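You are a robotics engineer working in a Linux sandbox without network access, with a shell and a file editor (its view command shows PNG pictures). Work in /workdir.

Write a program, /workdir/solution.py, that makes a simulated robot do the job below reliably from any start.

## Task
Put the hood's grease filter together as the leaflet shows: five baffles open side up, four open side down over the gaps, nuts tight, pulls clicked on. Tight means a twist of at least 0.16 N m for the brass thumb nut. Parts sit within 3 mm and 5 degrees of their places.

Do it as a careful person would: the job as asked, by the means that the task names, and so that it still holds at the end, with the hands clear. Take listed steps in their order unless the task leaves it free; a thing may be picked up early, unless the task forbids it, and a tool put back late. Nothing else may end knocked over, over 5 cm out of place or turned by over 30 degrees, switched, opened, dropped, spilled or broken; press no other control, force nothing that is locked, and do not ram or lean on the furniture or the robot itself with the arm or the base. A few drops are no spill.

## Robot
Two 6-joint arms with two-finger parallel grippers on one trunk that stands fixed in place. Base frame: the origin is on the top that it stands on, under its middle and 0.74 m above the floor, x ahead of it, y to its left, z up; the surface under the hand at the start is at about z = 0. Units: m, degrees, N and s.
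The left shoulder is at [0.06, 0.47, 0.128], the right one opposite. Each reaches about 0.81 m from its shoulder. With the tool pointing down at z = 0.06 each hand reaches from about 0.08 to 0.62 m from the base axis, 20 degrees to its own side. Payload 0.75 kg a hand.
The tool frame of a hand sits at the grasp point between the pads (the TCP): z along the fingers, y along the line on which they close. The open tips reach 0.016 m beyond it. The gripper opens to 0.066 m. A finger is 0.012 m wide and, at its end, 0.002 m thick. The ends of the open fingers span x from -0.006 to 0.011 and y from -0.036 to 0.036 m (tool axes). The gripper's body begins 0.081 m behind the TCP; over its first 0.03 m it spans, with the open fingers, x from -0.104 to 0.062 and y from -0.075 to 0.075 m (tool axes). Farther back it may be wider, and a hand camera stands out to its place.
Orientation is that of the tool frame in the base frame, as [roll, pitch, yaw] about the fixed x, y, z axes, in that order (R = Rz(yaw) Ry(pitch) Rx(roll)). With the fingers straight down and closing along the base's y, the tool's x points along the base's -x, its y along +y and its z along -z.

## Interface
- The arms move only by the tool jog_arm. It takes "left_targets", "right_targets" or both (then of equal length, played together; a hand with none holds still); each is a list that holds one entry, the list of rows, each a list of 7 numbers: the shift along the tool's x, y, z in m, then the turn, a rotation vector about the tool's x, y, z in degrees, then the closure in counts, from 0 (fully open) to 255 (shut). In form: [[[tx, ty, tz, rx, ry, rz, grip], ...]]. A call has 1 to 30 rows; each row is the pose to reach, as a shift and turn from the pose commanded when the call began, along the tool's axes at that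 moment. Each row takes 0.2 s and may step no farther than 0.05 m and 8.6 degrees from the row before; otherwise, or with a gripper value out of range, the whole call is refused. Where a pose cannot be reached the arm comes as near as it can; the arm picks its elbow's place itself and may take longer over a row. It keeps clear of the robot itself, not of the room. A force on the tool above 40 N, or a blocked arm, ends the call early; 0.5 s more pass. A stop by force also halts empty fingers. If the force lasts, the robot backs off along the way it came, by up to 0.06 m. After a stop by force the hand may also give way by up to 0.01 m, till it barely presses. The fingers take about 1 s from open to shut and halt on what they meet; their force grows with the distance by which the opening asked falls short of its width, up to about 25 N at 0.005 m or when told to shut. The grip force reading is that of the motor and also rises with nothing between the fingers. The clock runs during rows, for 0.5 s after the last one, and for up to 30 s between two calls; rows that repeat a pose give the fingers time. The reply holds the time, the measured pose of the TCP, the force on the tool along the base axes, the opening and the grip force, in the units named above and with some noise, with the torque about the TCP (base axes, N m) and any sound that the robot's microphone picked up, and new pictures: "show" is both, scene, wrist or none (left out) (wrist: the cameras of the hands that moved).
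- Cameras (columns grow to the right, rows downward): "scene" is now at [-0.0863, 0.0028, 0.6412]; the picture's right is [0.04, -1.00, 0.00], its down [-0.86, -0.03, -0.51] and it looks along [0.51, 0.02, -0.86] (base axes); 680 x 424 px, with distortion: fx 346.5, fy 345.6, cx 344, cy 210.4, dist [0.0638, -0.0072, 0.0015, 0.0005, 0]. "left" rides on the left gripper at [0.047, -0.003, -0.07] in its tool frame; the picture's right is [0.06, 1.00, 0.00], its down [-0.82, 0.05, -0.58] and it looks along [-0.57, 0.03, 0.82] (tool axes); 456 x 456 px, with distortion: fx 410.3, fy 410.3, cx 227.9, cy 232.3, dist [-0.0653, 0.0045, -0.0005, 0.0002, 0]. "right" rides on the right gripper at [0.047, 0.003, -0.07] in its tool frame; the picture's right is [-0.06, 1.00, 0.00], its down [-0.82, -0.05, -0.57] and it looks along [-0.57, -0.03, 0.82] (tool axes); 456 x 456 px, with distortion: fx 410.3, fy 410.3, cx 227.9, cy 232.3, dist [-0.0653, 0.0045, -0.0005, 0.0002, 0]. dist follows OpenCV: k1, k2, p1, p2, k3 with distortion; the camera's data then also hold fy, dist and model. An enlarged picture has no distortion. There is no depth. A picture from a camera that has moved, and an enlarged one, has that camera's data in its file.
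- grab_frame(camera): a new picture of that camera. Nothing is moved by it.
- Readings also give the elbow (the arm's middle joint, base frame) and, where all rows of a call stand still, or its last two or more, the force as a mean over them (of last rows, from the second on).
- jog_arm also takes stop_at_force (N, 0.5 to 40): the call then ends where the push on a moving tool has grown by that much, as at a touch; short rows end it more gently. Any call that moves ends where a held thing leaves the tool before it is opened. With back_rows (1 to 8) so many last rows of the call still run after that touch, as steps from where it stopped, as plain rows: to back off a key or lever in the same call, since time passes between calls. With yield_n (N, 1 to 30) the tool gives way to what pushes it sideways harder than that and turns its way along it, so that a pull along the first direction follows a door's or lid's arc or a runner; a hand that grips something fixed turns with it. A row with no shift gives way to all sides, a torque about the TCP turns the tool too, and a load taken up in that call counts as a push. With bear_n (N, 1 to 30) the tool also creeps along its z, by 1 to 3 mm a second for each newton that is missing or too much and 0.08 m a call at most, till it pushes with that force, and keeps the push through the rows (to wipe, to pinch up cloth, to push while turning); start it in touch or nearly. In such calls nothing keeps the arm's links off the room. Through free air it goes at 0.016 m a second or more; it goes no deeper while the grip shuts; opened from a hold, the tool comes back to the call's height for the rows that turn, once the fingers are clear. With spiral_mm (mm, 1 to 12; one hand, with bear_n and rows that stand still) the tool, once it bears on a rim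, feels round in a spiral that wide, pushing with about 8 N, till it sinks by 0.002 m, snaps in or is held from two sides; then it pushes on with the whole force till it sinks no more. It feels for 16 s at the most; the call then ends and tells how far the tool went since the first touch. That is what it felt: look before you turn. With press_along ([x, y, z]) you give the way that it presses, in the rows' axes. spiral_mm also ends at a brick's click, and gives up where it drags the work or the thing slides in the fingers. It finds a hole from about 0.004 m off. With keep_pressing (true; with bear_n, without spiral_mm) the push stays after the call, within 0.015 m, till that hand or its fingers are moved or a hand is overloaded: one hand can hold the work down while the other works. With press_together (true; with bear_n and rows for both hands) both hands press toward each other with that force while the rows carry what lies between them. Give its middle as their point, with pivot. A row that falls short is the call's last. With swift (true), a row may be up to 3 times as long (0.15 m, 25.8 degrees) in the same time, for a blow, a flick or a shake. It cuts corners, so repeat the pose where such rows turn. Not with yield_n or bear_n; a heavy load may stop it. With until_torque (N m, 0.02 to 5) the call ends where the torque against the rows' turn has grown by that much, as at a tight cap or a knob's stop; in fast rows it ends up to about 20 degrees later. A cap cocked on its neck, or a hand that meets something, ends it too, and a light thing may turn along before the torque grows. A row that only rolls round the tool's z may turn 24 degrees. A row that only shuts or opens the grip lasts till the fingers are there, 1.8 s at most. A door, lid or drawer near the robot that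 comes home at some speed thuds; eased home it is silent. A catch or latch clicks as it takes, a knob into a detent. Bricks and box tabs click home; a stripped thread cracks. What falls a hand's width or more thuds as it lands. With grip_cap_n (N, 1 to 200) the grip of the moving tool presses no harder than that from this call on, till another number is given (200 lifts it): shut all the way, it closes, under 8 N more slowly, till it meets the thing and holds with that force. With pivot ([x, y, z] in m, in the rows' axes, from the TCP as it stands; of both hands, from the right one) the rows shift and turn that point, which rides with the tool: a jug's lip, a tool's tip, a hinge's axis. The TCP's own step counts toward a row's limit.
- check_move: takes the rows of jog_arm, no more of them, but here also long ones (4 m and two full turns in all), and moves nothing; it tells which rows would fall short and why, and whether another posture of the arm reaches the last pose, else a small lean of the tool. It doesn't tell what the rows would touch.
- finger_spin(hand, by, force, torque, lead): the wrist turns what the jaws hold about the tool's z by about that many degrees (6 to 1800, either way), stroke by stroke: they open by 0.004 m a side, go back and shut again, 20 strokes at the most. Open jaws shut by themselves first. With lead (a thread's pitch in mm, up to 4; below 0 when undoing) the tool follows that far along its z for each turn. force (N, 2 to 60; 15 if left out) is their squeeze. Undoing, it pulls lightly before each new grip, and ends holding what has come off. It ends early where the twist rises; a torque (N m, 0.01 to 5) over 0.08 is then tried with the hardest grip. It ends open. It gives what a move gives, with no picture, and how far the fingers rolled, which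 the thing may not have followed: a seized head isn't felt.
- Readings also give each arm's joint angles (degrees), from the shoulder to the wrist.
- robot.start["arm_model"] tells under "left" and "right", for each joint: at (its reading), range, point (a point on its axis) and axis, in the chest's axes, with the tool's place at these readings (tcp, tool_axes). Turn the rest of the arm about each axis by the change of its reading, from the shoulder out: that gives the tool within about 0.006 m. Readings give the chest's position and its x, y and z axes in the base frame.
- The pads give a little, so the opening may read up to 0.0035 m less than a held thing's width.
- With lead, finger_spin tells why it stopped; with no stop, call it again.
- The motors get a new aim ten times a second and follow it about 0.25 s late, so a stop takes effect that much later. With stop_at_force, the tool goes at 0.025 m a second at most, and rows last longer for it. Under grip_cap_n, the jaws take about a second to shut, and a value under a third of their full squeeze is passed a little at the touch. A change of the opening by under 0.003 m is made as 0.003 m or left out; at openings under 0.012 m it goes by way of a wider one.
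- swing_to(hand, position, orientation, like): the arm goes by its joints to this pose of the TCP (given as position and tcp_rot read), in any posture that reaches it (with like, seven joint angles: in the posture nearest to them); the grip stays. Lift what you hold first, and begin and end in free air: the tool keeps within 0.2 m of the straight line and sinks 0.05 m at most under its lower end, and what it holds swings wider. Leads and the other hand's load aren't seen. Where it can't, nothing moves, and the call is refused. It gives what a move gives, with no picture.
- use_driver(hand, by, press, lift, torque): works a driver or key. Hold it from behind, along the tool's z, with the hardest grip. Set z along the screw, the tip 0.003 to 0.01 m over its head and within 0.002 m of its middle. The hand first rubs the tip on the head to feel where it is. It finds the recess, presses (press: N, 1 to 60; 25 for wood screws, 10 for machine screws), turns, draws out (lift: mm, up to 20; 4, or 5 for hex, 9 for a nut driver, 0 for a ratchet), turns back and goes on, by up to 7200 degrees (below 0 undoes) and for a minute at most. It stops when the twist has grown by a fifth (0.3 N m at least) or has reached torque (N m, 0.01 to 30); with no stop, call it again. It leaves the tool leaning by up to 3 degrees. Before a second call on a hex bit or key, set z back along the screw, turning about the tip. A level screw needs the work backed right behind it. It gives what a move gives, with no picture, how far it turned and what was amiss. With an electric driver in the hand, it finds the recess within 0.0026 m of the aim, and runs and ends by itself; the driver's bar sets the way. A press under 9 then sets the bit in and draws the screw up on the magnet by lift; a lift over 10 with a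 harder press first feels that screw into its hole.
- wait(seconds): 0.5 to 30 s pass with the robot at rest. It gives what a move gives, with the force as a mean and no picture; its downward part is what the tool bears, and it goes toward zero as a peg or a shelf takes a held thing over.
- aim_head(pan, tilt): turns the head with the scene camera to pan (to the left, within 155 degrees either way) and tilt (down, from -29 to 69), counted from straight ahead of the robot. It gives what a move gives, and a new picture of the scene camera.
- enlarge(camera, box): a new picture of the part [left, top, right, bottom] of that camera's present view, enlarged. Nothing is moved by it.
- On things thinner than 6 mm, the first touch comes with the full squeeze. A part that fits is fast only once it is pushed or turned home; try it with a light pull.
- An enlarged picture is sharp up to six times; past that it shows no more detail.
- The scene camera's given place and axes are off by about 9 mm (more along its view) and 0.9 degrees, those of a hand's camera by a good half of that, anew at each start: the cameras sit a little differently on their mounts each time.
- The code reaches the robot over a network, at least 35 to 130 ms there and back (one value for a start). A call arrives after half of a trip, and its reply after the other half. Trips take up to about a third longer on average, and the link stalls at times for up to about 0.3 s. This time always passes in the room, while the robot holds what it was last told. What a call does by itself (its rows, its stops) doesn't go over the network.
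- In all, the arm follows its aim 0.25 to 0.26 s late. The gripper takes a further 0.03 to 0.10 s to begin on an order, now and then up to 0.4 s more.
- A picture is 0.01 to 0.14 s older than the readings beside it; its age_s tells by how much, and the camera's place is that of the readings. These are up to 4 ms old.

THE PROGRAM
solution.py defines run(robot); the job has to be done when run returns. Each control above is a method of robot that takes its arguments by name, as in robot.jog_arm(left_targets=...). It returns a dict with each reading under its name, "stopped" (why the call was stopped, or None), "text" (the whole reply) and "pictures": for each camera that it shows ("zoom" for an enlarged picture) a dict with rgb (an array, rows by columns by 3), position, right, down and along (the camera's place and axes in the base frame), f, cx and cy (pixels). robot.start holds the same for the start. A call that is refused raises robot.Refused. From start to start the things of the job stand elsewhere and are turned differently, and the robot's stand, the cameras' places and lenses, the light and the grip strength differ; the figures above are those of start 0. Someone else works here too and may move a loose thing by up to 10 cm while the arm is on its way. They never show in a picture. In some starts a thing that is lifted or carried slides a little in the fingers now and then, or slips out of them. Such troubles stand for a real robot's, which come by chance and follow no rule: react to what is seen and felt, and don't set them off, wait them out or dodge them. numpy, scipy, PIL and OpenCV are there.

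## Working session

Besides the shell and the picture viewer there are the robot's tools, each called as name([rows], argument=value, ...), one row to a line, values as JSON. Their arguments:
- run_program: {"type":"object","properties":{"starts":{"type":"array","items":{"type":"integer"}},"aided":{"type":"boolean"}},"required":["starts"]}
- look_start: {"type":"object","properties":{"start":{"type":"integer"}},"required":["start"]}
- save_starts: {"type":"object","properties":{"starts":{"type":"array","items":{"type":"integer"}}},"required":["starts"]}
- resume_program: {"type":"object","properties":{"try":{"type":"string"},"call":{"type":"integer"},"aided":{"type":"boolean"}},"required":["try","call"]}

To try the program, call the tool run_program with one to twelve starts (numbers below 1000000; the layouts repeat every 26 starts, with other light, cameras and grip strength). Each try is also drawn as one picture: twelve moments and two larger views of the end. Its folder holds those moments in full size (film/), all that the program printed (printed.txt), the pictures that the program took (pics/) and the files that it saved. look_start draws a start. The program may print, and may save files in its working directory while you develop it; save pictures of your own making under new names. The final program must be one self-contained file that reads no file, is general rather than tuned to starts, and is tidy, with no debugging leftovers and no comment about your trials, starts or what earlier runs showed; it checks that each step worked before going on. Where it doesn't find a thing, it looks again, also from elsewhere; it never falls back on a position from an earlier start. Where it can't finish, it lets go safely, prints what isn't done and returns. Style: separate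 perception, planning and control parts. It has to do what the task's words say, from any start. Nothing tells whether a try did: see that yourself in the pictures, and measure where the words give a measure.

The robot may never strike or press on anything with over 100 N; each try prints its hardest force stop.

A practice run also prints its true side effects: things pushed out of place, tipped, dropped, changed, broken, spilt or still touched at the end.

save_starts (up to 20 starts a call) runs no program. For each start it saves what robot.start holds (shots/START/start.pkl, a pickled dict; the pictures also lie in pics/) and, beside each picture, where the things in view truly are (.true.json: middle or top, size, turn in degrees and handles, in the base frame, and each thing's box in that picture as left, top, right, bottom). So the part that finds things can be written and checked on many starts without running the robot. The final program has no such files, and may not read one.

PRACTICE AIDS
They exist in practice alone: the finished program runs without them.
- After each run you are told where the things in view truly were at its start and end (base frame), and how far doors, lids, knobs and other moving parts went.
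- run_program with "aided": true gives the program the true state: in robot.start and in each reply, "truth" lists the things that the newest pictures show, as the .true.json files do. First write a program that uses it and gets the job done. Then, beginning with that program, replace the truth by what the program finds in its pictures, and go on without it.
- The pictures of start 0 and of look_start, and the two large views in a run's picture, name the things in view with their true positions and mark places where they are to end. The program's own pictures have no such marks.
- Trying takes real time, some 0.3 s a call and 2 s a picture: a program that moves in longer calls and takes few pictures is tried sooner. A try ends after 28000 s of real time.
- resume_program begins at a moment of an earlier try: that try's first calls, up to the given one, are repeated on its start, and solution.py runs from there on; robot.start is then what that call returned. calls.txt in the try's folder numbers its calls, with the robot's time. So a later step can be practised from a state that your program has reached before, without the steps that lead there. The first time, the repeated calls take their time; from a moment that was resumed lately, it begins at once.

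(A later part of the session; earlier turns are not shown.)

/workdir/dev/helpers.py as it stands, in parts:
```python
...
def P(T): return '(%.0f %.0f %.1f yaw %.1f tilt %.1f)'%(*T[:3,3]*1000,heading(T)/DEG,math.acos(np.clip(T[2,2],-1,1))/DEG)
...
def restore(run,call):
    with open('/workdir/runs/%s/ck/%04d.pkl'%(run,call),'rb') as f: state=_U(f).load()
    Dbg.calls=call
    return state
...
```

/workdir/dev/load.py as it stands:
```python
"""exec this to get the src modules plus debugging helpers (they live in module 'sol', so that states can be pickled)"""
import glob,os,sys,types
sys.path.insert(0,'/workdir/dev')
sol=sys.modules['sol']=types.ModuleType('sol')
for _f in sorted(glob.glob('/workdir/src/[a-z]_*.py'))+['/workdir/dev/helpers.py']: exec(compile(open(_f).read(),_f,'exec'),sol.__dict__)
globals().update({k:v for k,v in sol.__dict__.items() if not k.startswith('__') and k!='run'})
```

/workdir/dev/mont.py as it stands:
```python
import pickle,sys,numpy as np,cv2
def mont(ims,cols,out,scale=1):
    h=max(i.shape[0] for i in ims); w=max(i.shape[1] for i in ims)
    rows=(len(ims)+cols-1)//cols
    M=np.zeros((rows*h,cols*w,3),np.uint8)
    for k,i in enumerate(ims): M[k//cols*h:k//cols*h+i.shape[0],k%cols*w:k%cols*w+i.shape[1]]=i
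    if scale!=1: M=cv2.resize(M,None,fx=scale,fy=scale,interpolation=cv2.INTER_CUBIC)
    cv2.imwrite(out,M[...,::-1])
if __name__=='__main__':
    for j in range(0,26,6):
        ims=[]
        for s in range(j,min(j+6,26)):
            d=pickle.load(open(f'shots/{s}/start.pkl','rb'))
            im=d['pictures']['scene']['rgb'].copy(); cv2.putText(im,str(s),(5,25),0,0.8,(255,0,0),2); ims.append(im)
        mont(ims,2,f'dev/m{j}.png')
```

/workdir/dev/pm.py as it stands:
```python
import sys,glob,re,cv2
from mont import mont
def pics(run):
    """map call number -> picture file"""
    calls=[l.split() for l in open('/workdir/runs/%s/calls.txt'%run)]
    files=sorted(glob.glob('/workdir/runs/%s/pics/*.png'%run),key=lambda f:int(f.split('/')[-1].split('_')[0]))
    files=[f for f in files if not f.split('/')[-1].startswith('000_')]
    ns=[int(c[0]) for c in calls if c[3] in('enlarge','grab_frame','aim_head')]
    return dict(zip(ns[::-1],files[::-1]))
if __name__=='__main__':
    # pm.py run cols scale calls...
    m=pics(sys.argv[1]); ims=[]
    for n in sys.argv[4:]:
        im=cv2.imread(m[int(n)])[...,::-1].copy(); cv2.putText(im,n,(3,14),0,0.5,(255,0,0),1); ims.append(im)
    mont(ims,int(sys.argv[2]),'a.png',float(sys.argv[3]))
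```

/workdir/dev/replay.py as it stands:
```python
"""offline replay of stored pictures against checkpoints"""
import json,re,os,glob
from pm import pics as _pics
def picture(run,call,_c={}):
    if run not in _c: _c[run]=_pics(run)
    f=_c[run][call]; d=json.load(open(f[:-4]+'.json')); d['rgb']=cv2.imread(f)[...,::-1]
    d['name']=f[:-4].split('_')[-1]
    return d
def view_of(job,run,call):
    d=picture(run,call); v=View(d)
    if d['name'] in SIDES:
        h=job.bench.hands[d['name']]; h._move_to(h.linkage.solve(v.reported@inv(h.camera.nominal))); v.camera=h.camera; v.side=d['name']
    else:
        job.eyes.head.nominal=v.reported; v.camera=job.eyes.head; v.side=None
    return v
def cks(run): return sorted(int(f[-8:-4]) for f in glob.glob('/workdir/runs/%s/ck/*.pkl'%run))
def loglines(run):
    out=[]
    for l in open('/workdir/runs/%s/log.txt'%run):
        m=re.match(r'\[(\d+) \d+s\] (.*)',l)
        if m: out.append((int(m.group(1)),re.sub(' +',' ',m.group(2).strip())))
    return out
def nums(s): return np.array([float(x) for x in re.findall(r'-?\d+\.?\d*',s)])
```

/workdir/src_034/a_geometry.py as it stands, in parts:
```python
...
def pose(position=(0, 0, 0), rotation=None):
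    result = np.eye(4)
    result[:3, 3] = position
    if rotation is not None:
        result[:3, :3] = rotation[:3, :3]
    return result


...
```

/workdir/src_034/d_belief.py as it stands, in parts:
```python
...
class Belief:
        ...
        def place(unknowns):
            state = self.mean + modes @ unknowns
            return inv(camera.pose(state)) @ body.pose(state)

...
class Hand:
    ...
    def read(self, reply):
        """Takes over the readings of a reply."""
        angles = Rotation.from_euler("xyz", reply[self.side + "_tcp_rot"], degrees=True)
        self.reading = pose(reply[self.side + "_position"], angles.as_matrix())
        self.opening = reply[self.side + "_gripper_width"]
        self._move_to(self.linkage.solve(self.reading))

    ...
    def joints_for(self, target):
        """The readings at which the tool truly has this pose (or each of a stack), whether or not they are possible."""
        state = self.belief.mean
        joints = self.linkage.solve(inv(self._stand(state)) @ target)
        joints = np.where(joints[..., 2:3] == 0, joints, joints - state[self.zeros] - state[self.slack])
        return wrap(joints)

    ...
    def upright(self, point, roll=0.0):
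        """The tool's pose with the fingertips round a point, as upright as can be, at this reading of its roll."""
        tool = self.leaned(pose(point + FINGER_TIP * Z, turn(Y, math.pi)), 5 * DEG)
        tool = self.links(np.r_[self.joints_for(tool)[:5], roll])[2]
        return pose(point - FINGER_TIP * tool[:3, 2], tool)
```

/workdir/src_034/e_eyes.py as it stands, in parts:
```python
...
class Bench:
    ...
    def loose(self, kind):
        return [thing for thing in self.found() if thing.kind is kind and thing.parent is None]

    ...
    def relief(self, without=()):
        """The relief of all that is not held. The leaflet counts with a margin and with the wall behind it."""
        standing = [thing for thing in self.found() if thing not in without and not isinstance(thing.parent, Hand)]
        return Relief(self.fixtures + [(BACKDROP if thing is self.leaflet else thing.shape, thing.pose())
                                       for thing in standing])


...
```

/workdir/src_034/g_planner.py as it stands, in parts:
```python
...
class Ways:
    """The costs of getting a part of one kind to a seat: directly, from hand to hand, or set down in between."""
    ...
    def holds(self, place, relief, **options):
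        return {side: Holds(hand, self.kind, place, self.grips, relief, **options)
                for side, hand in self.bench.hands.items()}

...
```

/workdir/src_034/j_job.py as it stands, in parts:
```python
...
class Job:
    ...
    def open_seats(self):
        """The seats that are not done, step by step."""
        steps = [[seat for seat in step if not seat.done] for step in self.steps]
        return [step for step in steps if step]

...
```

View /workdir/a.png

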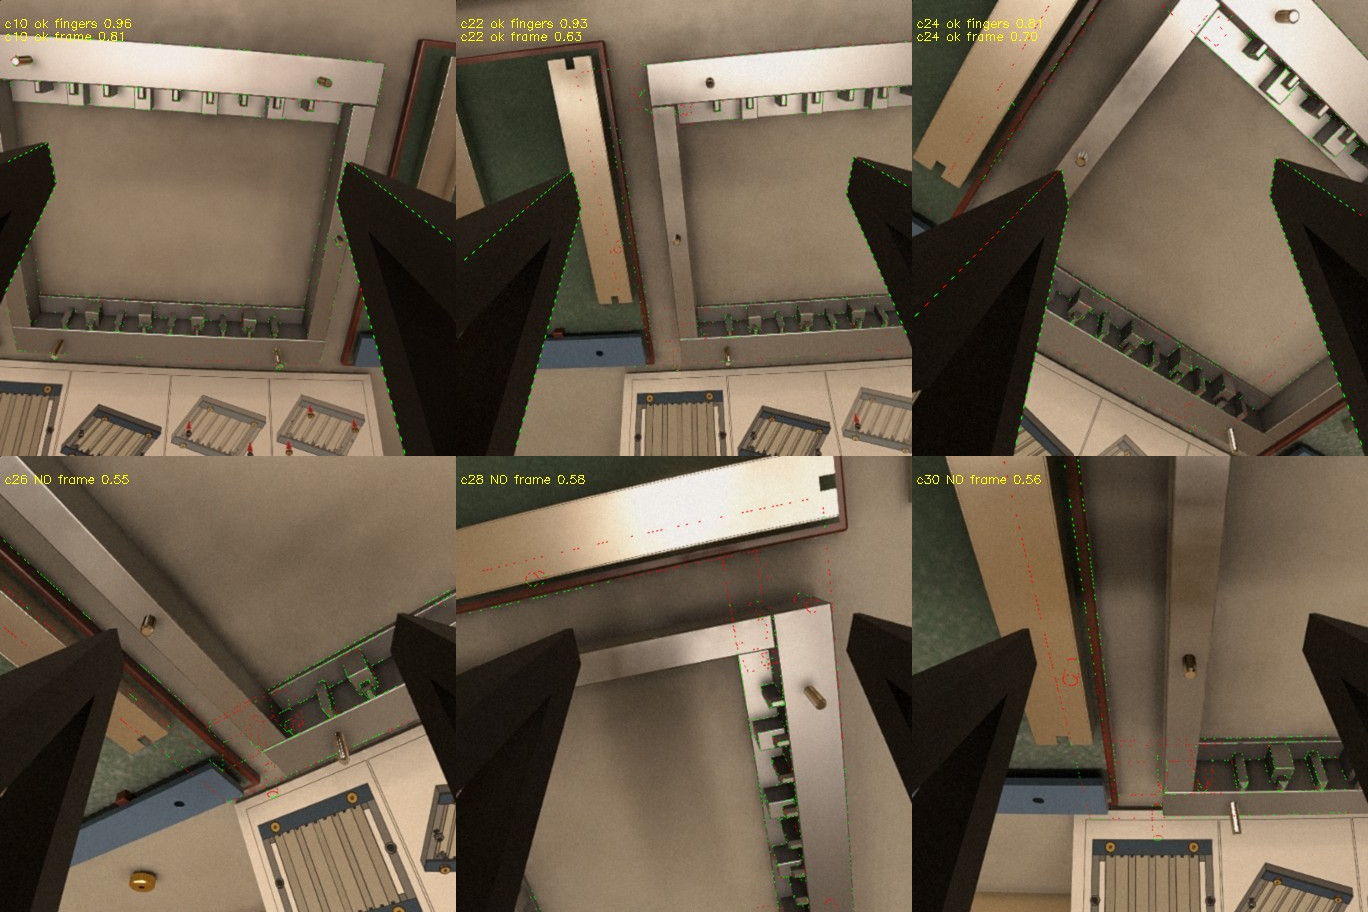

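```bash
cd /workdir; grep -n -m2 "SETBACK" runs/034_start100/log.txt; awk '/held thing left/{p=1} p' runs/034_start100/log.txt | grep -v -E "TEXT|dq " | sed -n 1,95p | cut -c1-175
```

```text
177:[115 178s] SETBACK the left arm stopped: stopped in row 6 (left hand): the held thing left the tool; the commanded pose is now the measured one
394:[226 335s] SETBACK the baffle doesn't show to the other hand
[115 178s] STOPPED jog_arm stopped in row 6 (left hand): the held thing left the tool; the commanded pose is now the measured one
[115 178s] SETBACK the left arm stopped: stopped in row 6 (left hand): the held thing left the tool; the commanded pose is now the measured one
[116 180s]   open l 40 -> 40.0 [ 1. -2.  1.] [ 0.  -0.  -0.1  0.  -0.   0. ]
[117 181s]   slid l 149 [-0.8  0.2 -3.7  0.5  0.3 -0.1] [ 0. -1. -4.]
[117 181s] CK real 513 cpu 50 open [4, 4, 2, 4, 2]
[120 187s]     ok H frame 0.87 ext 277 u 0.5 [-0.  0. -0. -0.  0. -0.] of 0.87/134 (#0)
[121 187s]     ok H baffle 0.90/p0.93 ext 93 u 0.9 [-0.3 -0.2 -0.1  0.   0.   0. ] of 0.90/48 (#0)
[123 187s]   try baffle (320 109 16.0 yaw 0.0 tilt 0.0)
[123 187s]     NO H baffle 0.53/p0.60 ext 106 u 1.0 [ 5.8  1.4  0.1  0.  -0.   1.4] of 0.53/15 0.45/8 0.45/5 0.46/7 (#0)
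[124 187s]   try baffle (322 81 16.0 yaw 0.0 tilt 0.0)
[124 187s]     ok H baffle 0.81/p0.91 ext 129 u 1.0 [ 9.1  0.3  0.   0.  -0.   0.3] of 0.81/55 0.62/24 0.62/25 (#0)
[124 187s] CK real 535 cpu 52 open [4, 4, 2, 4, 2]
[124 187s] PICK lower baffle [ 0. 96.] left (331 81 16.0 yaw 0.3 tilt 0.0) grip [-28.3   0.   13.5  -0.  -10.   -0. ] 1.5s
[126 195s]   try baffle (331 81 16.0 yaw 0.3 tilt 0.0)
[126 195s]     ok w baffle 0.74/p0.84 ext 87 u 0.6 [-0.9  0.7  0.7 -0.  -0.   0.2] of 0.74/31 0.65/10 0.90/21 (#0)
[127 197s]   slid l 60 [-0.1  0.6  0.8 -0.2 -0.1  0.1] [-0. -1.  1.]
[128 197s]     ok w baffle 0.69/p0.64 ext 94 u 0.7 [ 0.8 -0.1  0.   0.  -0.   0. ] of 0.69/29 0.70/25 0.71/31 (#0)
[128 197s]     ok w baffle 0.76/p0.78 ext 39 u 1.0 [-0.  -0.8 -0.1  0.1  0.  -0.1] of 0.76/14 0.76/9 0.77/15 (#0)
[129 200s]   slid l 30 [ 0.5 -1.   0.1 -0.2 -0.2 -0. ] [-1. -1.  3.]
[130 201s]   open l 0 -> 31.5 [-1.  2.  5.] [ 0.4  0.4 -2.   0.2  0.1 -0.2]
[131 202s]   slid l 103 [-0.9 -0.5 -1.9  0.1  0.5 -0.4] [ 1. -1. -4.]
[132 202s]     ok w frame 0.69 ext 33 u 0.7 [-0.4 -0.5  0.5 -0.1  0.  -0. ] of 0.69/10 (#0)
[132 202s]     ok w baffle 0.68/p0.75 ext 92 u 2.2 [ 1.  -0.2  2.2  0.  -0.3 -0.1] of 0.69/24 0.68/24 0.68/27 (#1)
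[133 202s]     ok H frame 0.78 ext 252 u 0.9 [-0.1  0.2 -0.  -0.   0.   0. ] of 0.78/101 0.79/106 (#0)
[133 202s]     ok H baffle 0.89/p0.94 ext 72 u 0.8 [-0.7  0.1  0.2 -0.1 -0.1 -0.1] of 0.89/37 (#0)
[133 202s]   TRUTH baffle err [-1.7  0.7  0.2] frame err [ 2.3  2.7 -0. ] foot/top err [ 0.4 -0.1] true rel [-10. 220.  91.] yaw -90.0 -89.0 tilt 0
[133 202s] CK real 571 cpu 55 open [4, 4, 2, 4, 2]
[133 202s] MOVE set down left (338 204 16.0 yaw 0.0 tilt 0.0) held [-28.7   0.2  11.7   0.   -9.9   0. ] 0.5s
[135 205s]     NO w frame 0.00 ext 0 u 0.0 [0. 0. 0. 0. 0. 0.] of 0.00/-0 (#0)
[135 205s]     ok w baffle 0.67/p0.62 ext 92 u 0.4 [-0.  -0.   0.1  0.   0.   0. ] of 0.67/26 0.66/21 0.66/26 (#0)
[135 205s]   TRUTH baffle err [-2.8  0.  -0.5] frame err [ 2.3  2.7 -0. ] foot/top err [-0.5 -1.6] true rel [ -1. 342.  90.] yaw -90.0 -89.0 tilt 1
[136 208s]   slid l 39 [ 1.1  0.  -0.6  0.1 -0.1  0.4] [ 0. -0.  1.]
[137 208s]     NO w frame 0.00 ext 0 u 0.0 [0. 0. 0. 0. 0. 0.] of 0.00/-0 (#0)
[137 208s]     ok w baffle 0.74/p0.74 ext 92 u 0.4 [ 0.1  0.   0.   0.  -0.   0. ] of 0.74/33 0.74/28 0.75/34 (#0)
[138 208s]     NO H frame 0.00 ext 0 u 0.0 [0. 0. 0. 0. 0. 0.] of 0.00/-0 (#0)
[138 208s]     ok H baffle 0.94/p0.96 ext 73 u 0.6 [ 0.4  0.3  0.2  0.  -0.  -0. ] of 0.94/41 (#0)
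[138 208s]   TRUTH baffle err [-1.6  0.7 -0.2] frame err [ 2.3  2.7 -0. ] foot/top err [-0.5 -0. ] true rel [  0. 344.  28.] yaw -90.0 -89.0 tilt 0
[139 210s]   slid l 27 [ 0.2 -0.6  0.7 -0.1 -0.1  0.1] [-0. -0.  5.]
[140 211s]   open l 40 -> 40.5 [ 1. -1.  2.] [-0.2 -0.8  0.3 -0.1 -0.1 -0.2]
[141 213s]   slid l 104 [ 0.1 -0.3 -1.1  0.1  0.6 -0.3] [ 2. -2. -3.]
[141 213s] CK real 601 cpu 57 open [4, 4, 2, 4, 2]
[141 213s] PICK lower baffle [ 0. 96.] left (338 204 16.0 yaw 0.0 tilt 0.0) grip [19.  0. 13.  0. -0.  0.] 1.2s
[143 215s]   try baffle (338 204 16.0 yaw 0.0 tilt 0.0)
[143 215s]     ok w baffle 0.81/p0.93 ext 84 u 0.7 [-1.2 -1.3  0.6 -0.1 -0.  -0.1] of 0.81/36 0.97/21 (#0)
[144 217s]   slid l 61 [-0.7 -1.8  1.5 -0.2  0.1 -0.3] [ 1. -0.  2.]
[145 217s]     ok w baffle 0.84/p0.83 ext 90 u 0.7 [ 0.5 -0.3  0.1 -0.  -0.   0. ] of 0.84/41 0.84/41 (#0)
[145 217s]     ok w baffle 0.93/p0.00 ext 18 u 1.0 [-0.8  0.2  0.1 -0.  -0.1 -0. ] of 0.93/9 0.92/5 (#0)
[145 217s]     ok w baffle 0.87/p0.87 ext 24 u 0.4 [-0.  -0.1 -0.   0.   0.  -0. ] of 0.87/12 (#0)
[146 219s]   slid l 30 [-0.1  0.7  0.9 -0.1 -0.1 -0. ] [ 0. -0.  2.]
[147 220s]   open l 0 -> 31.2 [-1. -0.  5.] [-0.3  1.3  0.   0.  -0.1 -0.1]
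[148 222s]   slid l 104 [-0.   0.5 -0.8  0.3  0.6 -0.3] [-1. -1. -5.]
[149 222s]     NO w frame 0.00 ext 0 u 0.0 [0. 0. 0. 0. 0. 0.] of 0.00/-0 (#0)
[149 222s]     ok w baffle 0.83/p0.88 ext 89 u 1.4 [ 0.2 -0.3  0.9  0.2 -0.3  0.4] of 0.83/38 0.82/38 (#0)
[149 222s]   TRUTH baffle err [-3.2 -0.4  0.6] frame err [ 2.4  2.8 -0. ] foot/top err [-0.3  0.5] true rel [  0. 344.  91.] yaw -90.0 -89.0 tilt 1
[149 222s] CK real 625 cpu 59 open [4, 4, 2, 4, 2]
[149 222s] MOVE seat left (339 -44 10.9 yaw -178.8 tilt 0.1) held [18.8  0.2 12.9 -0.2  0.2 -0.3] 0.4s
[152 230s]     ok w frame 0.67 ext 78 u 1.1 [ 1.2  0.2  0.  -0.  -0.1  0. ] of 0.67/22 0.67/21 (#0)
[152 230s]     ok w baffle 0.81/p0.92 ext 89 u 0.9 [-0.   0.  -3.  -0.2 -2.3 -0.1] of 0.61/20 0.70/23 0.81/37 (#2)
[153 230s]     ok H frame 0.83 ext 242 u 0.7 [-0.2 -0.1 -0.  -0.  -0.  -0. ] of 0.83/109 0.85/115 (#0)
[153 230s]     ok H baffle 0.76/p0.86 ext 66 u 1.5 [ 0.8 -0.  -0.1  0.1  0.3 -0. ] of 0.76/23 0.76/26 (#0)
[153 230s]   TRUTH baffle err [-1.   0.4  2.1] frame err [ 2.4  2.7 -0. ] foot/top err [2.3 0.8] true rel [-3. 98. 86.] yaw 91.0 -89.0 tilt 3
[154 232s]   slid l 52 [ 0.2  0.3 -3.5  0.1  0.1 -0.1] [ 1. -4.  1.]
[155 232s]     ok w frame 0.75 ext 173 u 1.6 [ 0.8  0.5  0.4  0.1 -0.1  0.2] of 0.75/63 0.75/65 (#0)
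[155 232s]     ok w baffle 0.80/p0.75 ext 89 u 0.3 [-0.  0.  0. -0. -0.  0.] of 0.80/38 0.81/32 0.80/37 (#0)
[156 232s]     ok H frame 0.90 ext 275 u 0.9 [ 0.2 -0.2 -0.  -0.   0.   0. ] of 0.90/142 (#0)
[156 232s]     ok H baffle 0.87/p0.94 ext 46 u 0.5 [ 0.1 -0.  -0.   0.   0.  -0. ] of 0.87/22 (#0)
[156 232s]   TRUTH baffle err [-1.1  0.1  1. ] frame err [ 2.5  2.5 -0. ] foot/top err [2.2 0.7] true rel [-1. 97. 35.] yaw 91.0 -89.0 tilt 1
[156 232s]   misfit 1.6 -3.3 [-0.3  1.1 -3.9  0.   0.3 -0.3]
[157 234s]   slid l 57 [-0.5 -0.6  2.3  0.   0.2 -0.3] [-5. 12. -1.]
[158 234s]     ok w frame 0.73 ext 181 u 1.4 [-0.1  0.4 -0.   0.  -0.   0. ] of 0.73/61 0.73/63 (#0)
[158 234s]     ok w baffle 0.84/p0.85 ext 89 u 0.3 [-0. -0.  0. -0. -0.  0.] of 0.84/41 0.83/40 (#0)
[158 234s]   TRUTH baffle err [-1.   0.4  1.4] frame err [ 2.4  2.7 -0. ] foot/top err [2.6 1.1] true rel [-1. 96. 41.] yaw 91.0 -89.0 tilt 1
[158 234s]   misfit 0.9 3.0 [-0.1  0.3  2.5  0.1  0.3 -0.3]
[159 237s]   slid l 38 [-0.3 -1.  -4.   0.2 -0.1  0.1] [ 2. -7.  1.]
[160 237s]     ok w frame 0.80 ext 174 u 0.9 [ 0.4  0.1 -0.   0.  -0.1  0. ] of 0.80/72 0.80/72 (#0)
[160 237s]     ok w baffle 0.85/p0.80 ext 89 u 0.4 [-0. -0. -0. -0. -0. -0.] of 0.85/42 0.84/40 (#0)
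[160 237s]   TRUTH baffle err [-1.2  0.4  1.3] frame err [ 2.5  2.7 -0. ] foot/top err [1.9 0.7] true rel [-1. 96. 21.] yaw 91.0 -89.0 tilt 1
[160 237s]   misfit 0.5 -4.4 [-0.3  0.4 -4.6  0.2  0.1  0. ]
[160 237s]   misfit 0.5 -4.4 [-0.3  0.4 -4.6  0.2  0.1  0. ]
[161 239s]   slid l 28 [-0.8 -1.5  2.9 -0.1 -0.1  0.3] [-4.  8.  4.]
[162 239s]     ok w frame 0.79 ext 148 u 1.2 [ 0.4  0.1  0.3  0.  -0.   0. ] of 0.79/60 0.79/59 (#0)
[162 239s]     ok w baffle 0.76/p0.61 ext 89 u 0.6 [-0. -0. -0. -0.  0. -0.] of 0.76/33 0.79/31 0.78/36 (#0)
[162 239s]   TRUTH baffle err [-0.7 -0.1  1.1] frame err [ 2.5  2.7 -0. ] foot/top err [0.9 1.2] true rel [-2. 96. 11.] yaw 91.0 -89.0 tilt 0
[162 239s]   misfit 1.0 2.7 [-0.8 -0.1  2.7 -0.  -0.   0.3]
[162 239s]   misfit 1.0 2.7 [-0.8 -0.1  2.7 -0.  -0.   0.3]
[163 241s]   open l 40 -> 40.0 [-3.  6.  2.] [-1.1 -1.7  1.   0.  -0.1  0.2]
[164 242s]   slid l 105 [-0.2 -0.4 -0.2 -0.  -0.2  0.3] [-4. 11. -1.]
[166 242s]     ok w frame 0.79 ext 217 u 0.7 [0.3 0.4 0.  0.  0.  0.1] of 0.79/89 0.79/88 (#0)
[166 242s]     ok H frame 0.90 ext 270 u 0.4 [ 0.1 -0.  -0.  -0.  -0.  -0. ] of 0.90/139 (#0)
[166 242s]     ok w baffle 0.70/p0.79 ext 85 u 1.4 [ 0.4  0.4  0.4 -0.  -0.2  0.1] of 0.70/26 (#0)
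[166 242s]     ok H baffle 0.86/p0.00 ext 32 u 0.3 [ 0. -0.  0.  0. -0. -0.] of 0.86/15 (#0)
[166 242s]     ok w baffle 0.68/p0.81 ext 85 u 1.4 [-1.2 -0.5  6.8 -1.5  1.8  0.7] of 0.68/24 (#0)
[166 242s]     ok H baffle 0.80/p0.83 ext 43 u 0.7 [ 0.   0.  -0.   0.5 -0.  -0.1] of 0.80/17 (#0)
[166 242s]     ok H baffle 0.95/p0.73 ext 40 u 0.6 [-0.4 -0.4  3.1  1.2 -0.7  0.1] of 0.95/23 (#0)
[166 242s]     ok w baffle 0.72/p0.78 ext 87 u 2.0 [-0.7  0.7 -1.8 -0.2 -0.2 -0.1] of 0.72/27 (#0)
```

```bash
cd /workdir; sed -n 345,440p runs/034_start100/log.txt | grep -v -E "TEXT|dq " | cut -c1-175; tail -12 runs/034_start100/log.txt | cut -c1-175
```

```text
[202 296s]     ok w frame 0.85 ext 145 u 0.4 [ 0.   0.1 -0.  -0.  -0.  -0. ] of 0.85/68 (#0)
[202 296s]     ok w baffle 0.80/p0.90 ext 88 u 0.4 [ 0. -0.  0. -0.  0. -0.] of 0.80/37 0.81/37 (#0)
[202 296s]   TRUTH baffle err [ 0.4 -0.1 -0.1] frame err [ 2.2  3.2 -0. ] foot/top err [-0.2 -1. ] true rel [ 0.  0. 28.] yaw -89.0 -89.0 tilt 1
[202 296s]   misfit 0.7 1.2 [ 0.4 -0.1  0.9  0.2 -0.1  0.3]
[202 296s]   misfit 0.7 1.2 [ 0.4 -0.1  0.9  0.2 -0.1  0.3]
[203 298s]   slid r 23 [ 0.4  0.2  1.4  0.3 -0.1  0.3] [-1.  0.  4.]
[204 298s]     ok w frame 0.83 ext 155 u 0.9 [ 0.2 -0.1 -0.2 -0.   0.  -0.1] of 0.83/69 0.83/68 (#0)
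[204 298s]     ok w baffle 0.78/p0.78 ext 84 u 0.4 [ 0. -0.  0. -0. -0. -0.] of 0.78/34 0.79/29 0.80/36 (#0)
[204 298s]   TRUTH baffle err [ 0.6  0.1 -0.1] frame err [ 2.3  3.3 -0. ] foot/top err [-0.4  0.1] true rel [ 0.  0. 11.] yaw -89.0 -89.0 tilt 1
[204 298s]   misfit 0.9 1.7 [ 0.5  0.1  1.4  0.3 -0.2  0.4]
[204 298s]   misfit 0.9 1.7 [ 0.5  0.1  1.4  0.3 -0.2  0.4]
[205 299s]   open r 40 -> 40.2 [-0. -0.  3.] [ 0.3 -0.   0.3  0.2 -0.   0.3]
[206 301s]   slid r 104 [ 0.1 -0.1 -1.1  0.1  0.1  0.2] [ 1.  1. -4.]
[208 301s]     ok w frame 0.87 ext 222 u 1.0 [-0.2  0.1  0.3 -0.  -0.  -0.1] of 0.87/108 (#0)
[208 301s]     ok H frame 0.88 ext 265 u 1.5 [ 0.  -0.5  0.  -0.   0.   0.1] of 0.88/131 (#0)
[208 301s]     ok w baffle 0.74/p0.74 ext 84 u 1.1 [ 0.4  0.2  0.2 -0.1 -0.1  0.2] of 0.74/29 (#0)
[208 301s]     ok H baffle 0.95/p0.00 ext 58 u 1.2 [ 0.   0.2 -0.2 -0.  -0.  -0.1] of 0.95/32 (#0)
[208 301s]     ok w baffle 0.76/p0.79 ext 85 u 0.4 [ 0.3  0.1 -0.1 -0.7 -0.4  0.3] of 0.76/33 (#0)
[208 301s]     ok H baffle 0.95/p0.00 ext 58 u 0.9 [-0.2  0.2 -0.8 -0.1 -0.5 -0.1] of 0.95/33 (#0)
[208 301s]     ok H baffle 0.94/p0.00 ext 55 u 0.3 [ 0.   0.3 -1.3 -1.1 -0.1  0.1] of 0.94/31 (#0)
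[208 301s]     ok w baffle 0.75/p0.77 ext 81 u 0.5 [ 0.3 -0.1  0.2  0.1 -0.8  0.1] of 0.75/30 (#0)
[208 301s]   misfit 0.7 0.3 [ 0.4  0.4 -0.  -0.1 -0.2  0.1]
[208 301s]   TRUTH baffle err [ 0.4 -0.6 -0. ] frame err [ 2.3  2.9 -0. ] foot/top err [-0.2  0.2] true rel [ 0.  1. 11.] yaw -89.0 -89.0 tilt 0
[208 301s] CK real 851 cpu 72 open [2, 4, 2, 4, 2]
[208 301s] PICK lower baffle [  0. -48.] left (605 251 7.0 yaw 111.3 tilt 180.0) grip [ 11.   0. -13.  -0. 180.  -0.] 1.0s
[211 312s]   try baffle (605 251 7.0 yaw 111.3 tilt 180.0)
[211 312s]     ok w baffle 0.73/p0.45 ext 38 u 0.6 [-0.3  0.3  0.8  0.1  0.  -0.1] of 0.73/13 0.72/13 0.50/9 0.48/7 (#0)
[212 314s]   slid l 50 [ 0.3  0.3  0.6  0.  -0.3  0. ] [ 1. -1.  2.]
[213 314s]     ok w baffle 0.82/p0.73 ext 43 u 0.8 [ 1.  -0.3 -0.3 -0.   0.  -0. ] of 0.84/13 0.82/18 0.88/19 (#1)
[214 316s]   slid l 20 [ 0.5 -0.8  0.   0.1  0.2  0.1] [ 6. -4.  7.]
[215 317s]   open l 0 -> 31.6 [ 7. -1.  3.] [ 1.5  0.1  0.2  0.1 -0.1  0.2]
[216 319s]   slid l 104 [ 0.1 -0.  -1.4  0.1 -0.1  0.2] [-7.  2. -2.]
[217 319s]     NO w frame 0.00 ext 0 u 0.0 [0. 0. 0. 0. 0. 0.] of 0.00/-0 (#0)
[217 319s]     ok w baffle 0.81/p0.00 ext 26 u 1.0 [ 0.1 -0.  -0.6 -0.1 -0.1  0.4] of 0.81/10 0.79/9 0.85/12 (#0)
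[218 319s]     NO H frame 0.00 ext 0 u 0.0 [0. 0. 0. 0. 0. 0.] of 0.00/-0 (#0)
[218 319s]     ok H baffle 0.54/p0.16 ext 76 u 2.0 [ 0.9 -0.1  0.   1.1  0.4  0. ] of 0.54/10 0.70/22 0.54/11 (#0)
[218 319s]   TRUTH baffle err [-6.5 15.   0. ] frame err [ 2.3  2.9 -0. ] foot/top err [-0.4  0.4] true rel [268. 383.  91.] yaw 21.0 -89.0 tilt 0
[218 319s] CK real 888 cpu 74 open [2, 4, 2, 4, 2]
[218 319s] MOVE pass left (300 -3 166.4 yaw -177.9 tilt 85.8) held [  10.    -0.2  -12.3   -0.7 -179.9    1.6] then [19.  0. 13.  0. -0.  0.] 0.9s
[221 327s]     ok w frame 0.82 ext 80 u 0.5 [-0.2 -0.2  0.2 -0.  -0.1 -0.1] of 0.82/35 0.73/32 (#0)
[221 327s]     ok w baffle 0.81/p0.00 ext 26 u 1.0 [ 0.  -0.3 -1.6 -0.  -0.1  0.2] of 0.52/3 0.54/4 0.81/11 0.96/12 (#2)
[222 327s]     ok H frame 0.79 ext 236 u 1.1 [-0.2  0.3 -0.   0.  -0.  -0. ] of 0.79/96 0.79/98 (#0)
[222 327s]     ok H baffle 0.62/p0.33 ext 102 u 2.0 [-0.  -0.  -0.8 -0.7  0.1  0. ] of 0.62/21 0.76/35 0.61/22 (#0)
[222 327s]   TRUTH baffle err [-13.9  -0.3   7.2] frame err [ 2.1  3.2 -0. ] foot/top err [6.7 7.7] true rel [-17. 127. 155.] yaw -166.0 -89.0 tilt 95
[224 333s]     ok w baffle 0.51/p0.23 ext 85 u 1.9 [ 0.2 -0.   1.5 -4.1 -1.   0.1] of 0.42/1 0.48/7 0.51/9 0.50/9 (#2)
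[225 335s]   slid r 163 [-0.2 -0.3  1.9 -0.   0.1  0.1] [-3. -2. -1.]
[226 335s]     NO w baffle 0.45/p0.29 ext 88 u 3.3 [-0.  -0.4  0.5 -7.  -1.8  0.2] of 0.37/-2 0.37/-2 0.45/-1 (#2)
[226 335s] SETBACK the baffle doesn't show to the other hand
[227 337s]   slid r 168 [-0.1 -0.7 -1.1  0.2  0.5  0. ] [ 4.  3. -3.]
[228 338s]   slid l 166 [-1.4 -0.8 -0.4 -0.3  0.4 -0.5] [-0.  0. -1.]
[228 338s] CK real 939 cpu 77 open [2, 4, 2, 4, 2]
[228 338s] MOVE pass left (300 -3 166.4 yaw -177.9 tilt 85.8) held [ -10.2    0.4  -11.6 -175.8    1.2    1.4] then [19.  0. 13.  0. -0.  0.] 0.5s
[231 344s]     ok w frame 0.87 ext 75 u 0.5 [ 0.1  0.1 -0.1  0.  -0.  -0. ] of 0.87/37 (#0)
[231 344s]     ok w baffle 0.77/p0.00 ext 30 u 1.0 [-0.8  0.3 -0.3  0.1 -0.9  0. ] of 0.77/11 0.78/12 0.77/11 (#0)
[232 344s]     ok H frame 0.81 ext 237 u 0.5 [ 0.  0. -0. -0. -0. -0.] of 0.81/103 0.82/103 (#0)
[232 344s]     ok H baffle 0.61/p0.36 ext 104 u 3.8 [-0.3 -0.3 -0.9  3.7  1.9  0.6] of 0.51/-3 0.59/-15 0.61/14 0.75/28 (#2)
[232 344s]   TRUTH baffle err [-15.3  -0.9   8.2] frame err [ 2.1  3.2 -0. ] foot/top err [8.9 6.5] true rel [-17. 128. 156.] yaw -166.0 -89.0 tilt 95
[234 350s]     NO w baffle 0.48/p0.41 ext 91 u 1.5 [ 0.1 -0.7  2.3 -0.4 -0.2  0.1] of 0.42/2 0.48/8 0.40/-0 (#1)
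[234 350s] SETBACK the baffle doesn't show to the other hand
[235 352s]   slid r 168 [-0.3  0.1 -1.8  0.3  0.3 -0. ] [ 4.  2. -3.]
[236 353s]   slid l 167 [-0.4 -1.   0.9 -0.5  0.3 -0.3] [ 0. -0. -1.]
[236 353s] CK real 981 cpu 79 open [2, 4, 2, 4, 2]
[236 353s] MOVE pass left (300 -3 166.4 yaw -177.9 tilt 85.8) held [  -9.    -0.2  -10.6 -179.6    2.1   -0.1] then [34.  0. 13.  0. -0.  0.] 0.6s
[239 359s]     ok w frame 0.91 ext 67 u 0.2 [ 0.  0. -0. -0.  0.  0.] of 0.91/35 (#0)
[239 359s]     ok w baffle 0.83/p0.00 ext 23 u 1.1 [ 0.  -0.1  0.6 -0.   0.6 -0.9] of 0.83/10 0.97/13 0.91/11 (#0)
[240 359s]     ok H frame 0.80 ext 245 u 0.4 [-0. -0. -0. -0. -0. -0.] of 0.80/102 0.79/100 (#0)
[240 359s]     ok H baffle 0.51/p0.36 ext 104 u 2.4 [-1.1 -0.2 -0.4  2.  -0.1  0.1] of 0.51/9 0.71/31 0.52/11 (#0)
[240 359s]   TRUTH baffle err [-16.2  -0.8   7.7] frame err [ 2.1  3.2 -0. ] foot/top err [7.5 7.9] true rel [-17. 127. 158.] yaw -166.0 -89.0 tilt 95
[242 364s]     NO w baffle 0.49/p0.19 ext 80 u 1.6 [-0.3 -0.1  0.  -2.7 -2.1  0.3] of 0.45/3 0.48/7 0.49/7 (#2)
[242 364s] SETBACK the baffle doesn't show to the other hand
[243 366s]   slid r 156 [-1.3  0.5 -2.7  0.2  0.3 -0.1] [ 3.  2. -3.]
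[244 368s]   slid l 168 [-0.7 -1.1  1.6 -0.5  0.3 -0.4] [ 0.  1. -1.]
[244 368s] CK real 1016 cpu 81 open [2, 4, 2, 4, 2]
[244 368s] MOVE pass left (300 -3 166.4 yaw -177.9 tilt 85.8) held [ -7.9  -0.5 -10.9 178.5  -0.8   0.8] then [34.  0. 13.  0. -0.  0.] 0.5s
[247 373s]     ok w frame 0.91 ext 65 u 0.1 [ 0. -0. -0. -0.  0.  0.] of 0.91/34 (#0)
[247 373s]     ok w baffle 0.86/p0.00 ext 24 u 0.9 [ 0.   0.2  0.9 -0.   0.6 -0.2] of 0.86/11 0.84/14 (#0)
[248 373s]     ok H frame 0.84 ext 257 u 0.1 [-0.  0.  0.  0. -0. -0.] of 0.84/117 0.84/112 (#0)
[248 373s]     ok H baffle 0.70/p0.73 ext 77 u 2.5 [-0.2 -0.  -0.9  0.7 -0.6  0. ] of 0.53/11 0.70/20 0.40/-7 (#1)
[248 373s]   TRUTH baffle err [-3.  -0.4  2.8] frame err [ 2.1  3.2 -0. ] foot/top err [2.5 3.1] true rel [-17. 127. 158.] yaw -166.0 -89.0 tilt 95
[250 379s]     NO w baffle 0.45/p0.27 ext 80 u 1.2 [-0.8 -0.6  2.9 -1.4 -1.3  0.7] of 0.42/1 0.47/0 0.45/4 (#2)
[250 379s] SETBACK the baffle doesn't show to the other hand
[251 381s]   slid r 152 [ 0.6  0.4 -0.9  0.3  0.4 -0.2] [ 3.  2. -3.]
[252 382s]   slid l 169 [-0.2 -1.3  2.4 -0.6  0.1 -0.4] [-1.  1. -1.]
[252 382s] CK real 1056 cpu 83 open [2, 4, 2, 4, 2]
[252 382s] MOVE pass left (300 -3 166.4 yaw -177.9 tilt 85.8) held [-22.1  -0.7 -11.  177.8  -0.5   0.9] then [19.  0. 13.  0. -0.  0.] 0.5s
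[255 388s]     ok w frame 0.92 ext 62 u 0.3 [ 0. -0.  0.  0. -0. -0.] of 0.92/33 (#0)
[255 388s]     ok w baffle 0.92/p0.00 ext 23 u 0.8 [ 0.   0.   0.7  0.   0.6 -0.1] of 0.92/12 0.92/7 (#0)
[256 388s]     ok H frame 0.81 ext 246 u 0.2 [ 0. -0. -0. -0. -0.  0.] of 0.81/105 0.83/109 (#0)
[256 388s]     ok H baffle 0.69/p0.72 ext 101 u 3.0 [-0.1 -0.  -1.   0.6 -0.6  0. ] of 0.69/25 0.71/14 0.58/9 (#0)
[256 388s]   TRUTH baffle err [-2.7  0.3  2.6] frame err [ 2.2  3.2 -0. ] foot/top err [2.4 2.7] true rel [-17. 126. 159.] yaw -165.0 -89.0 tilt 95
[311 490s]   TRUTH baffle err [-5.9  0.6 -2.6] frame err [ 2.1  3.2 -0. ] foot/top err [-0.8 -4.4] true rel [  4. 449.  93.] yaw 90.0 -89.0 tilt 3
[312 492s]   slid l 39 [ 0.5 -0.6 -1.   0.3  0.3 -0. ] [ 0. -1.  1.]
[313 492s]     NO w frame 0.00 ext 0 u 0.0 [0. 0. 0. 0. 0. 0.] of 0.00/-0 (#0)
[313 492s]     ok w baffle 0.91/p0.00 ext 22 u 0.5 [-0.  -0.   0.  -0.  -0.1 -0. ] of 0.91/11 0.95/7 (#0)
[314 492s]     NO H frame 0.00 ext 0 u 0.0 [0. 0. 0. 0. 0. 0.] of 0.00/-0 (#0)
[314 492s]     ok H baffle 0.71/p0.63 ext 61 u 3.0 [ 3.6 -0.5 -0.7 -0.9 -0.2  0.1] of 0.71/14 0.66/0 0.73/18 (#0)
[314 492s]   TRUTH baffle err [-1.1  1.1 -1.4] frame err [ 2.1  3.2 -0. ] foot/top err [-0.6 -2.3] true rel [  2. 451.  29.] yaw 89.0 -89.0 tilt 3
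[314 492s]   dq l [-0.03  0.41 -0.26  0.09  0.17 -0.04] bias [ 0.08 -0.15  0.07 -0.01 -0.17  0.16]
[315 495s]   slid l 27 [ 0.4 -0.3  0.8 -0.1  0.1  0.1] [ 0. -0.  3.]
[316 496s]   open l 40 -> 40.5 [ 2. -0.  2.] [ 0.2 -0.   0.5 -0.1  0.1  0. ]
[317 497s]   slid l 104 [-1.2 -0.4 -0.7 -0.1  0.1 -0.2] [-0.  0. -4.]
[318 501s] END real 1353 [2, 4, 2, 4, 2]
```

```bash
cd /workdir/dev; python3 - <<'EOF'
import cv2,numpy as np,glob
from mont import mont
ims=[]
for k in (211,213,217,218,222,224,226,256,258):
    f=glob.glob('/workdir/runs/034_start100/fits/%04d*.jpg'%k)
    if f: ims.append(cv2.imread(f[0])[...,::-1])
ims=[cv2.copyMakeBorder(i,0,456-i.shape[0],0,680-i.shape[1],0) for i in ims]
mont(ims,3,'/workdir/a.png',0.85)
EOF
grep -n -E "try baffle \(6[0-9][0-9]|thing baffle \(6" -A1 ../runs/034_start100/log.txt | cut -c1-150 | head
```

```text
45:[56 66s]   try baffle (609 247 7.0 yaw -70.0 tilt 0.0)
46-[56 66s]     ok H baffle 0.83/p0.86 ext 105 u 0.8 [ 1.9 -0.9  0.1  0.   0.   1.4] of 0.83/47 0.75/30 0.73/30 (#0)
--
78:[69 102s]   thing baffle (608 245 7.0 yaw -68.8 tilt 0.0)
79-[69 102s]   thing baffle (330 314 16.0 yaw 0.4 tilt 180.0)
--
162:[107 165s]   try baffle (609 244 7.1 yaw -68.9 tilt 0.0)
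163-[107 165s]     ok w baffle 0.80/p0.64 ext 36 u 1.2 [-9.2  0.8 -0.3  0.1 -0.  -0.2] of 0.48/8 0.48/8 0.80/14 0.81/15 (#2)
--
370:[211 312s]   try baffle (605 251 7.0 yaw 111.3 tilt 180.0)
```

View /workdir/a.png

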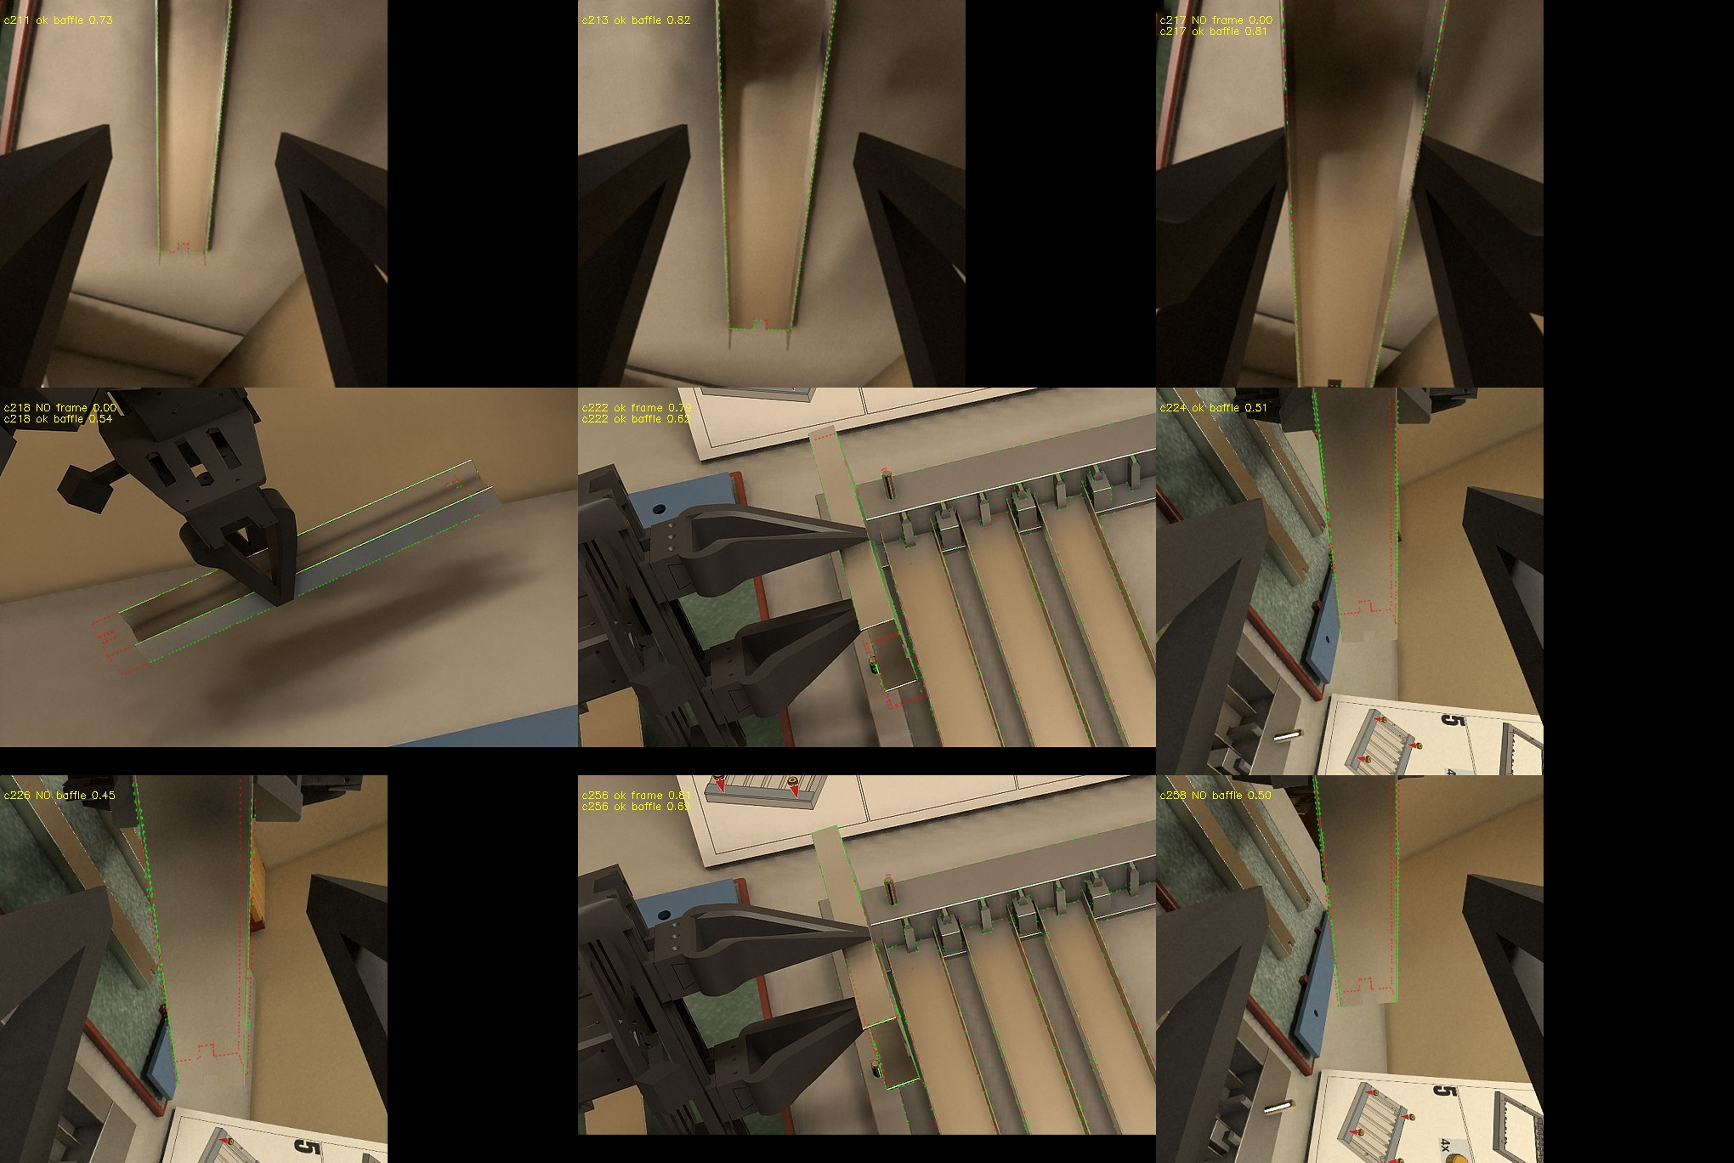

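```bash
cd /workdir; grep -E "SETBACK|PICK (thumb|clamp)|MOVE|thing (thumb|pull)" runs/034_start101/log.txt | awk '/thing|PICK clamp/{p=1} /thing/{print; next} /PICK clamp/{q=1} q' | cut -c1-170 | head -40; cat > /tmp/t23.py <<'EOF'
exec(open('/workdir/dev/load.py').read()); exec(open('/workdir/dev/replay.py').read())
run='034_start101'; job=restore(run,cks(run)[-1]); b=job.bench
for t in b.loose(NUTS)+b.loose(PULLS): print(t.kind.name,P(t.pose()),t.setbacks)
seats,*later=job.open_seats(); print([s.place[:2,3] for s in seats],P(b.frame.pose()))
ways=Ways(b,NUTS,NUTS.grips)
for s in seats:
    o,at=ways.to(s); print({k:(v.min(),at[k].cost.min()) for k,v in o.items()})
    for k,h in b.hands.items():
        T=h.upright((b.frame.pose()@s.place)[:3,3]); print(k,h.joints_for(T)/DEG, b.belief.mean[h.zeros]/DEG)
for t in b.loose(NUTS):
    print({k:h.cost.min() for k,h in ways.holds(t.pose(),b.relief([t]),picking=True).items()})
EOF
python3 /tmp/t23.py
```

```text
[64 109s]   thing thumb nut (481 -558 6.5 yaw 0.0 tilt 1.0)
[64 109s]   thing thumb nut (535 -252 6.5 yaw 0.0 tilt 0.9)
[64 109s]   thing thumb nut (369 -552 6.5 yaw 0.0 tilt 0.9)
[64 109s]   thing thumb nut (190 -474 6.5 yaw 0.0 tilt 0.5)
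[64 109s]   thing pull (356 -400 23.0 yaw 0.0 tilt 1.4)
[64 109s]   thing pull (526 -356 14.0 yaw 0.0 tilt 1.5)
[348 515s] PICK clamp bar [121.   0.] left (442 350 20.9 yaw -89.5 tilt 0.0) grip [  1.6   0.   14.    0.  -10.    0. ] 0.2s
[356 526s] MOVE seat left (447 14 30.8 yaw -88.8 tilt 0.1) held [  2.1  -0.1  12.5   0.1 -10.    0.1] 0.1s
[421 603s] SETBACK the clamp bar doesn't go into its seat
[422 605s] MOVE pass left (337 -4 206.2 yaw 169.4 tilt 83.5) held [  1.9   0.1  12.5   0.1 -11.3  -0. ] then [-34.4   0.   14.    0.  -10.    0. ] 0.2s
[436 630s] MOVE seat right (447 14 30.8 yaw 91.3 tilt 0.1) held [-33.2  -0.1  13.2  -0.   -9.5  -0.1] 0.1s
[453 656s] PICK clamp bar [-121.    0.] right (447 -300 20.8 yaw 90.4 tilt 0.0) grip [ 4.   0.  13.5 -0.  -0.   0. ] 0.2s
[463 669s] MOVE seat right (205 9 31.2 yaw 91.3 tilt 0.1) held [ 3.7 -0.1 14.7 -0.1  0.2  0. ] 0.1s
[478 685s] PICK thumb nut [ 121. -100.] right (361 -549 6.4 yaw -15.0 tilt 0.9) grip [ 4.   0.  13.5  0.  -0.   0. ] 1.0s
[486 698s] MOVE seat right (449 -86 46.8 yaw 46.4 tilt 0.1) held [ 3.3 -0.  13.2 -0.  -0.9 -0. ] 0.6s
[671 946s] SETBACK the thumb nut isn't tight on its bar
[695 979s] PICK thumb nut [-121. -100.] right (473 -556 6.4 yaw -15.0 tilt 1.0) grip [ 4.   0.  13.5 -0.  -0.   0. ] 0.9s
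[703 990s] MOVE seat right (209 -91 47.2 yaw 61.5 tilt 0.1) held [ 2.8 -0.  13.4  0.2 -0.4  0. ] 0.6s
[790 1132s] PICK thumb nut [-121.  100.] right (530 -251 6.4 yaw -60.0 tilt 0.9) grip [ 5.7 -0.  12.9 -0.   7.5  0. ] 1.0s
[799 1151s] MOVE seat right (203 108 47.2 yaw -73.4 tilt 0.1) held [ 4.8  0.  12.4  0.   6.3 -0. ] 0.7s
[888 1303s] SETBACK no thumb nut can be taken and brought to its seat
[891 1312s] SETBACK no thumb nut can be taken and brought to its seat
[892 1312s] SETBACK no thumb nut can be taken and brought to its seat
[893 1312s] SETBACK no thumb nut can be taken and brought to its seat
[894 1312s] SETBACK no thumb nut can be taken and brought to its seat
[895 1312s] SETBACK no thumb nut can be taken and brought to its seat
[896 1312s] SETBACK no thumb nut can be taken and brought to its seat
[897 1312s] SETBACK no thumb nut can be taken and brought to its seat
[898 1312s] SETBACK no thumb nut can be taken and brought to its seat
thumb nut (183 -470 6.4 yaw 0.0 tilt 0.5) 0
pull (349 -398 23.0 yaw 0.0 tilt 1.4) 0
pull (520 -355 13.9 yaw 0.0 tilt 1.4) 0
[array([0.12, 0.1 ])] (327 13 -0.1 yaw 0.9 tilt 0.1)
{'left': (np.float64(0.014475578373237524), np.float64(0.009650385582158348)), 'right': (np.float64(4.332429105674178), np.float64(1000.0000134821332))}
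left [-42.67  50.61  51.64  -0.55  78.4    0.  ] [ 0.34  0.34 -0.02  0.5  -0.86 -0.02]
right [55.86 70.42 20.09  0.6  59.85 -0.01] [ 0.51  0.22  0.04 -0.29 -1.37  0.55]
{'left': np.float64(1000.0000134821332), 'right': np.float64(1000.0000134821332)}
```

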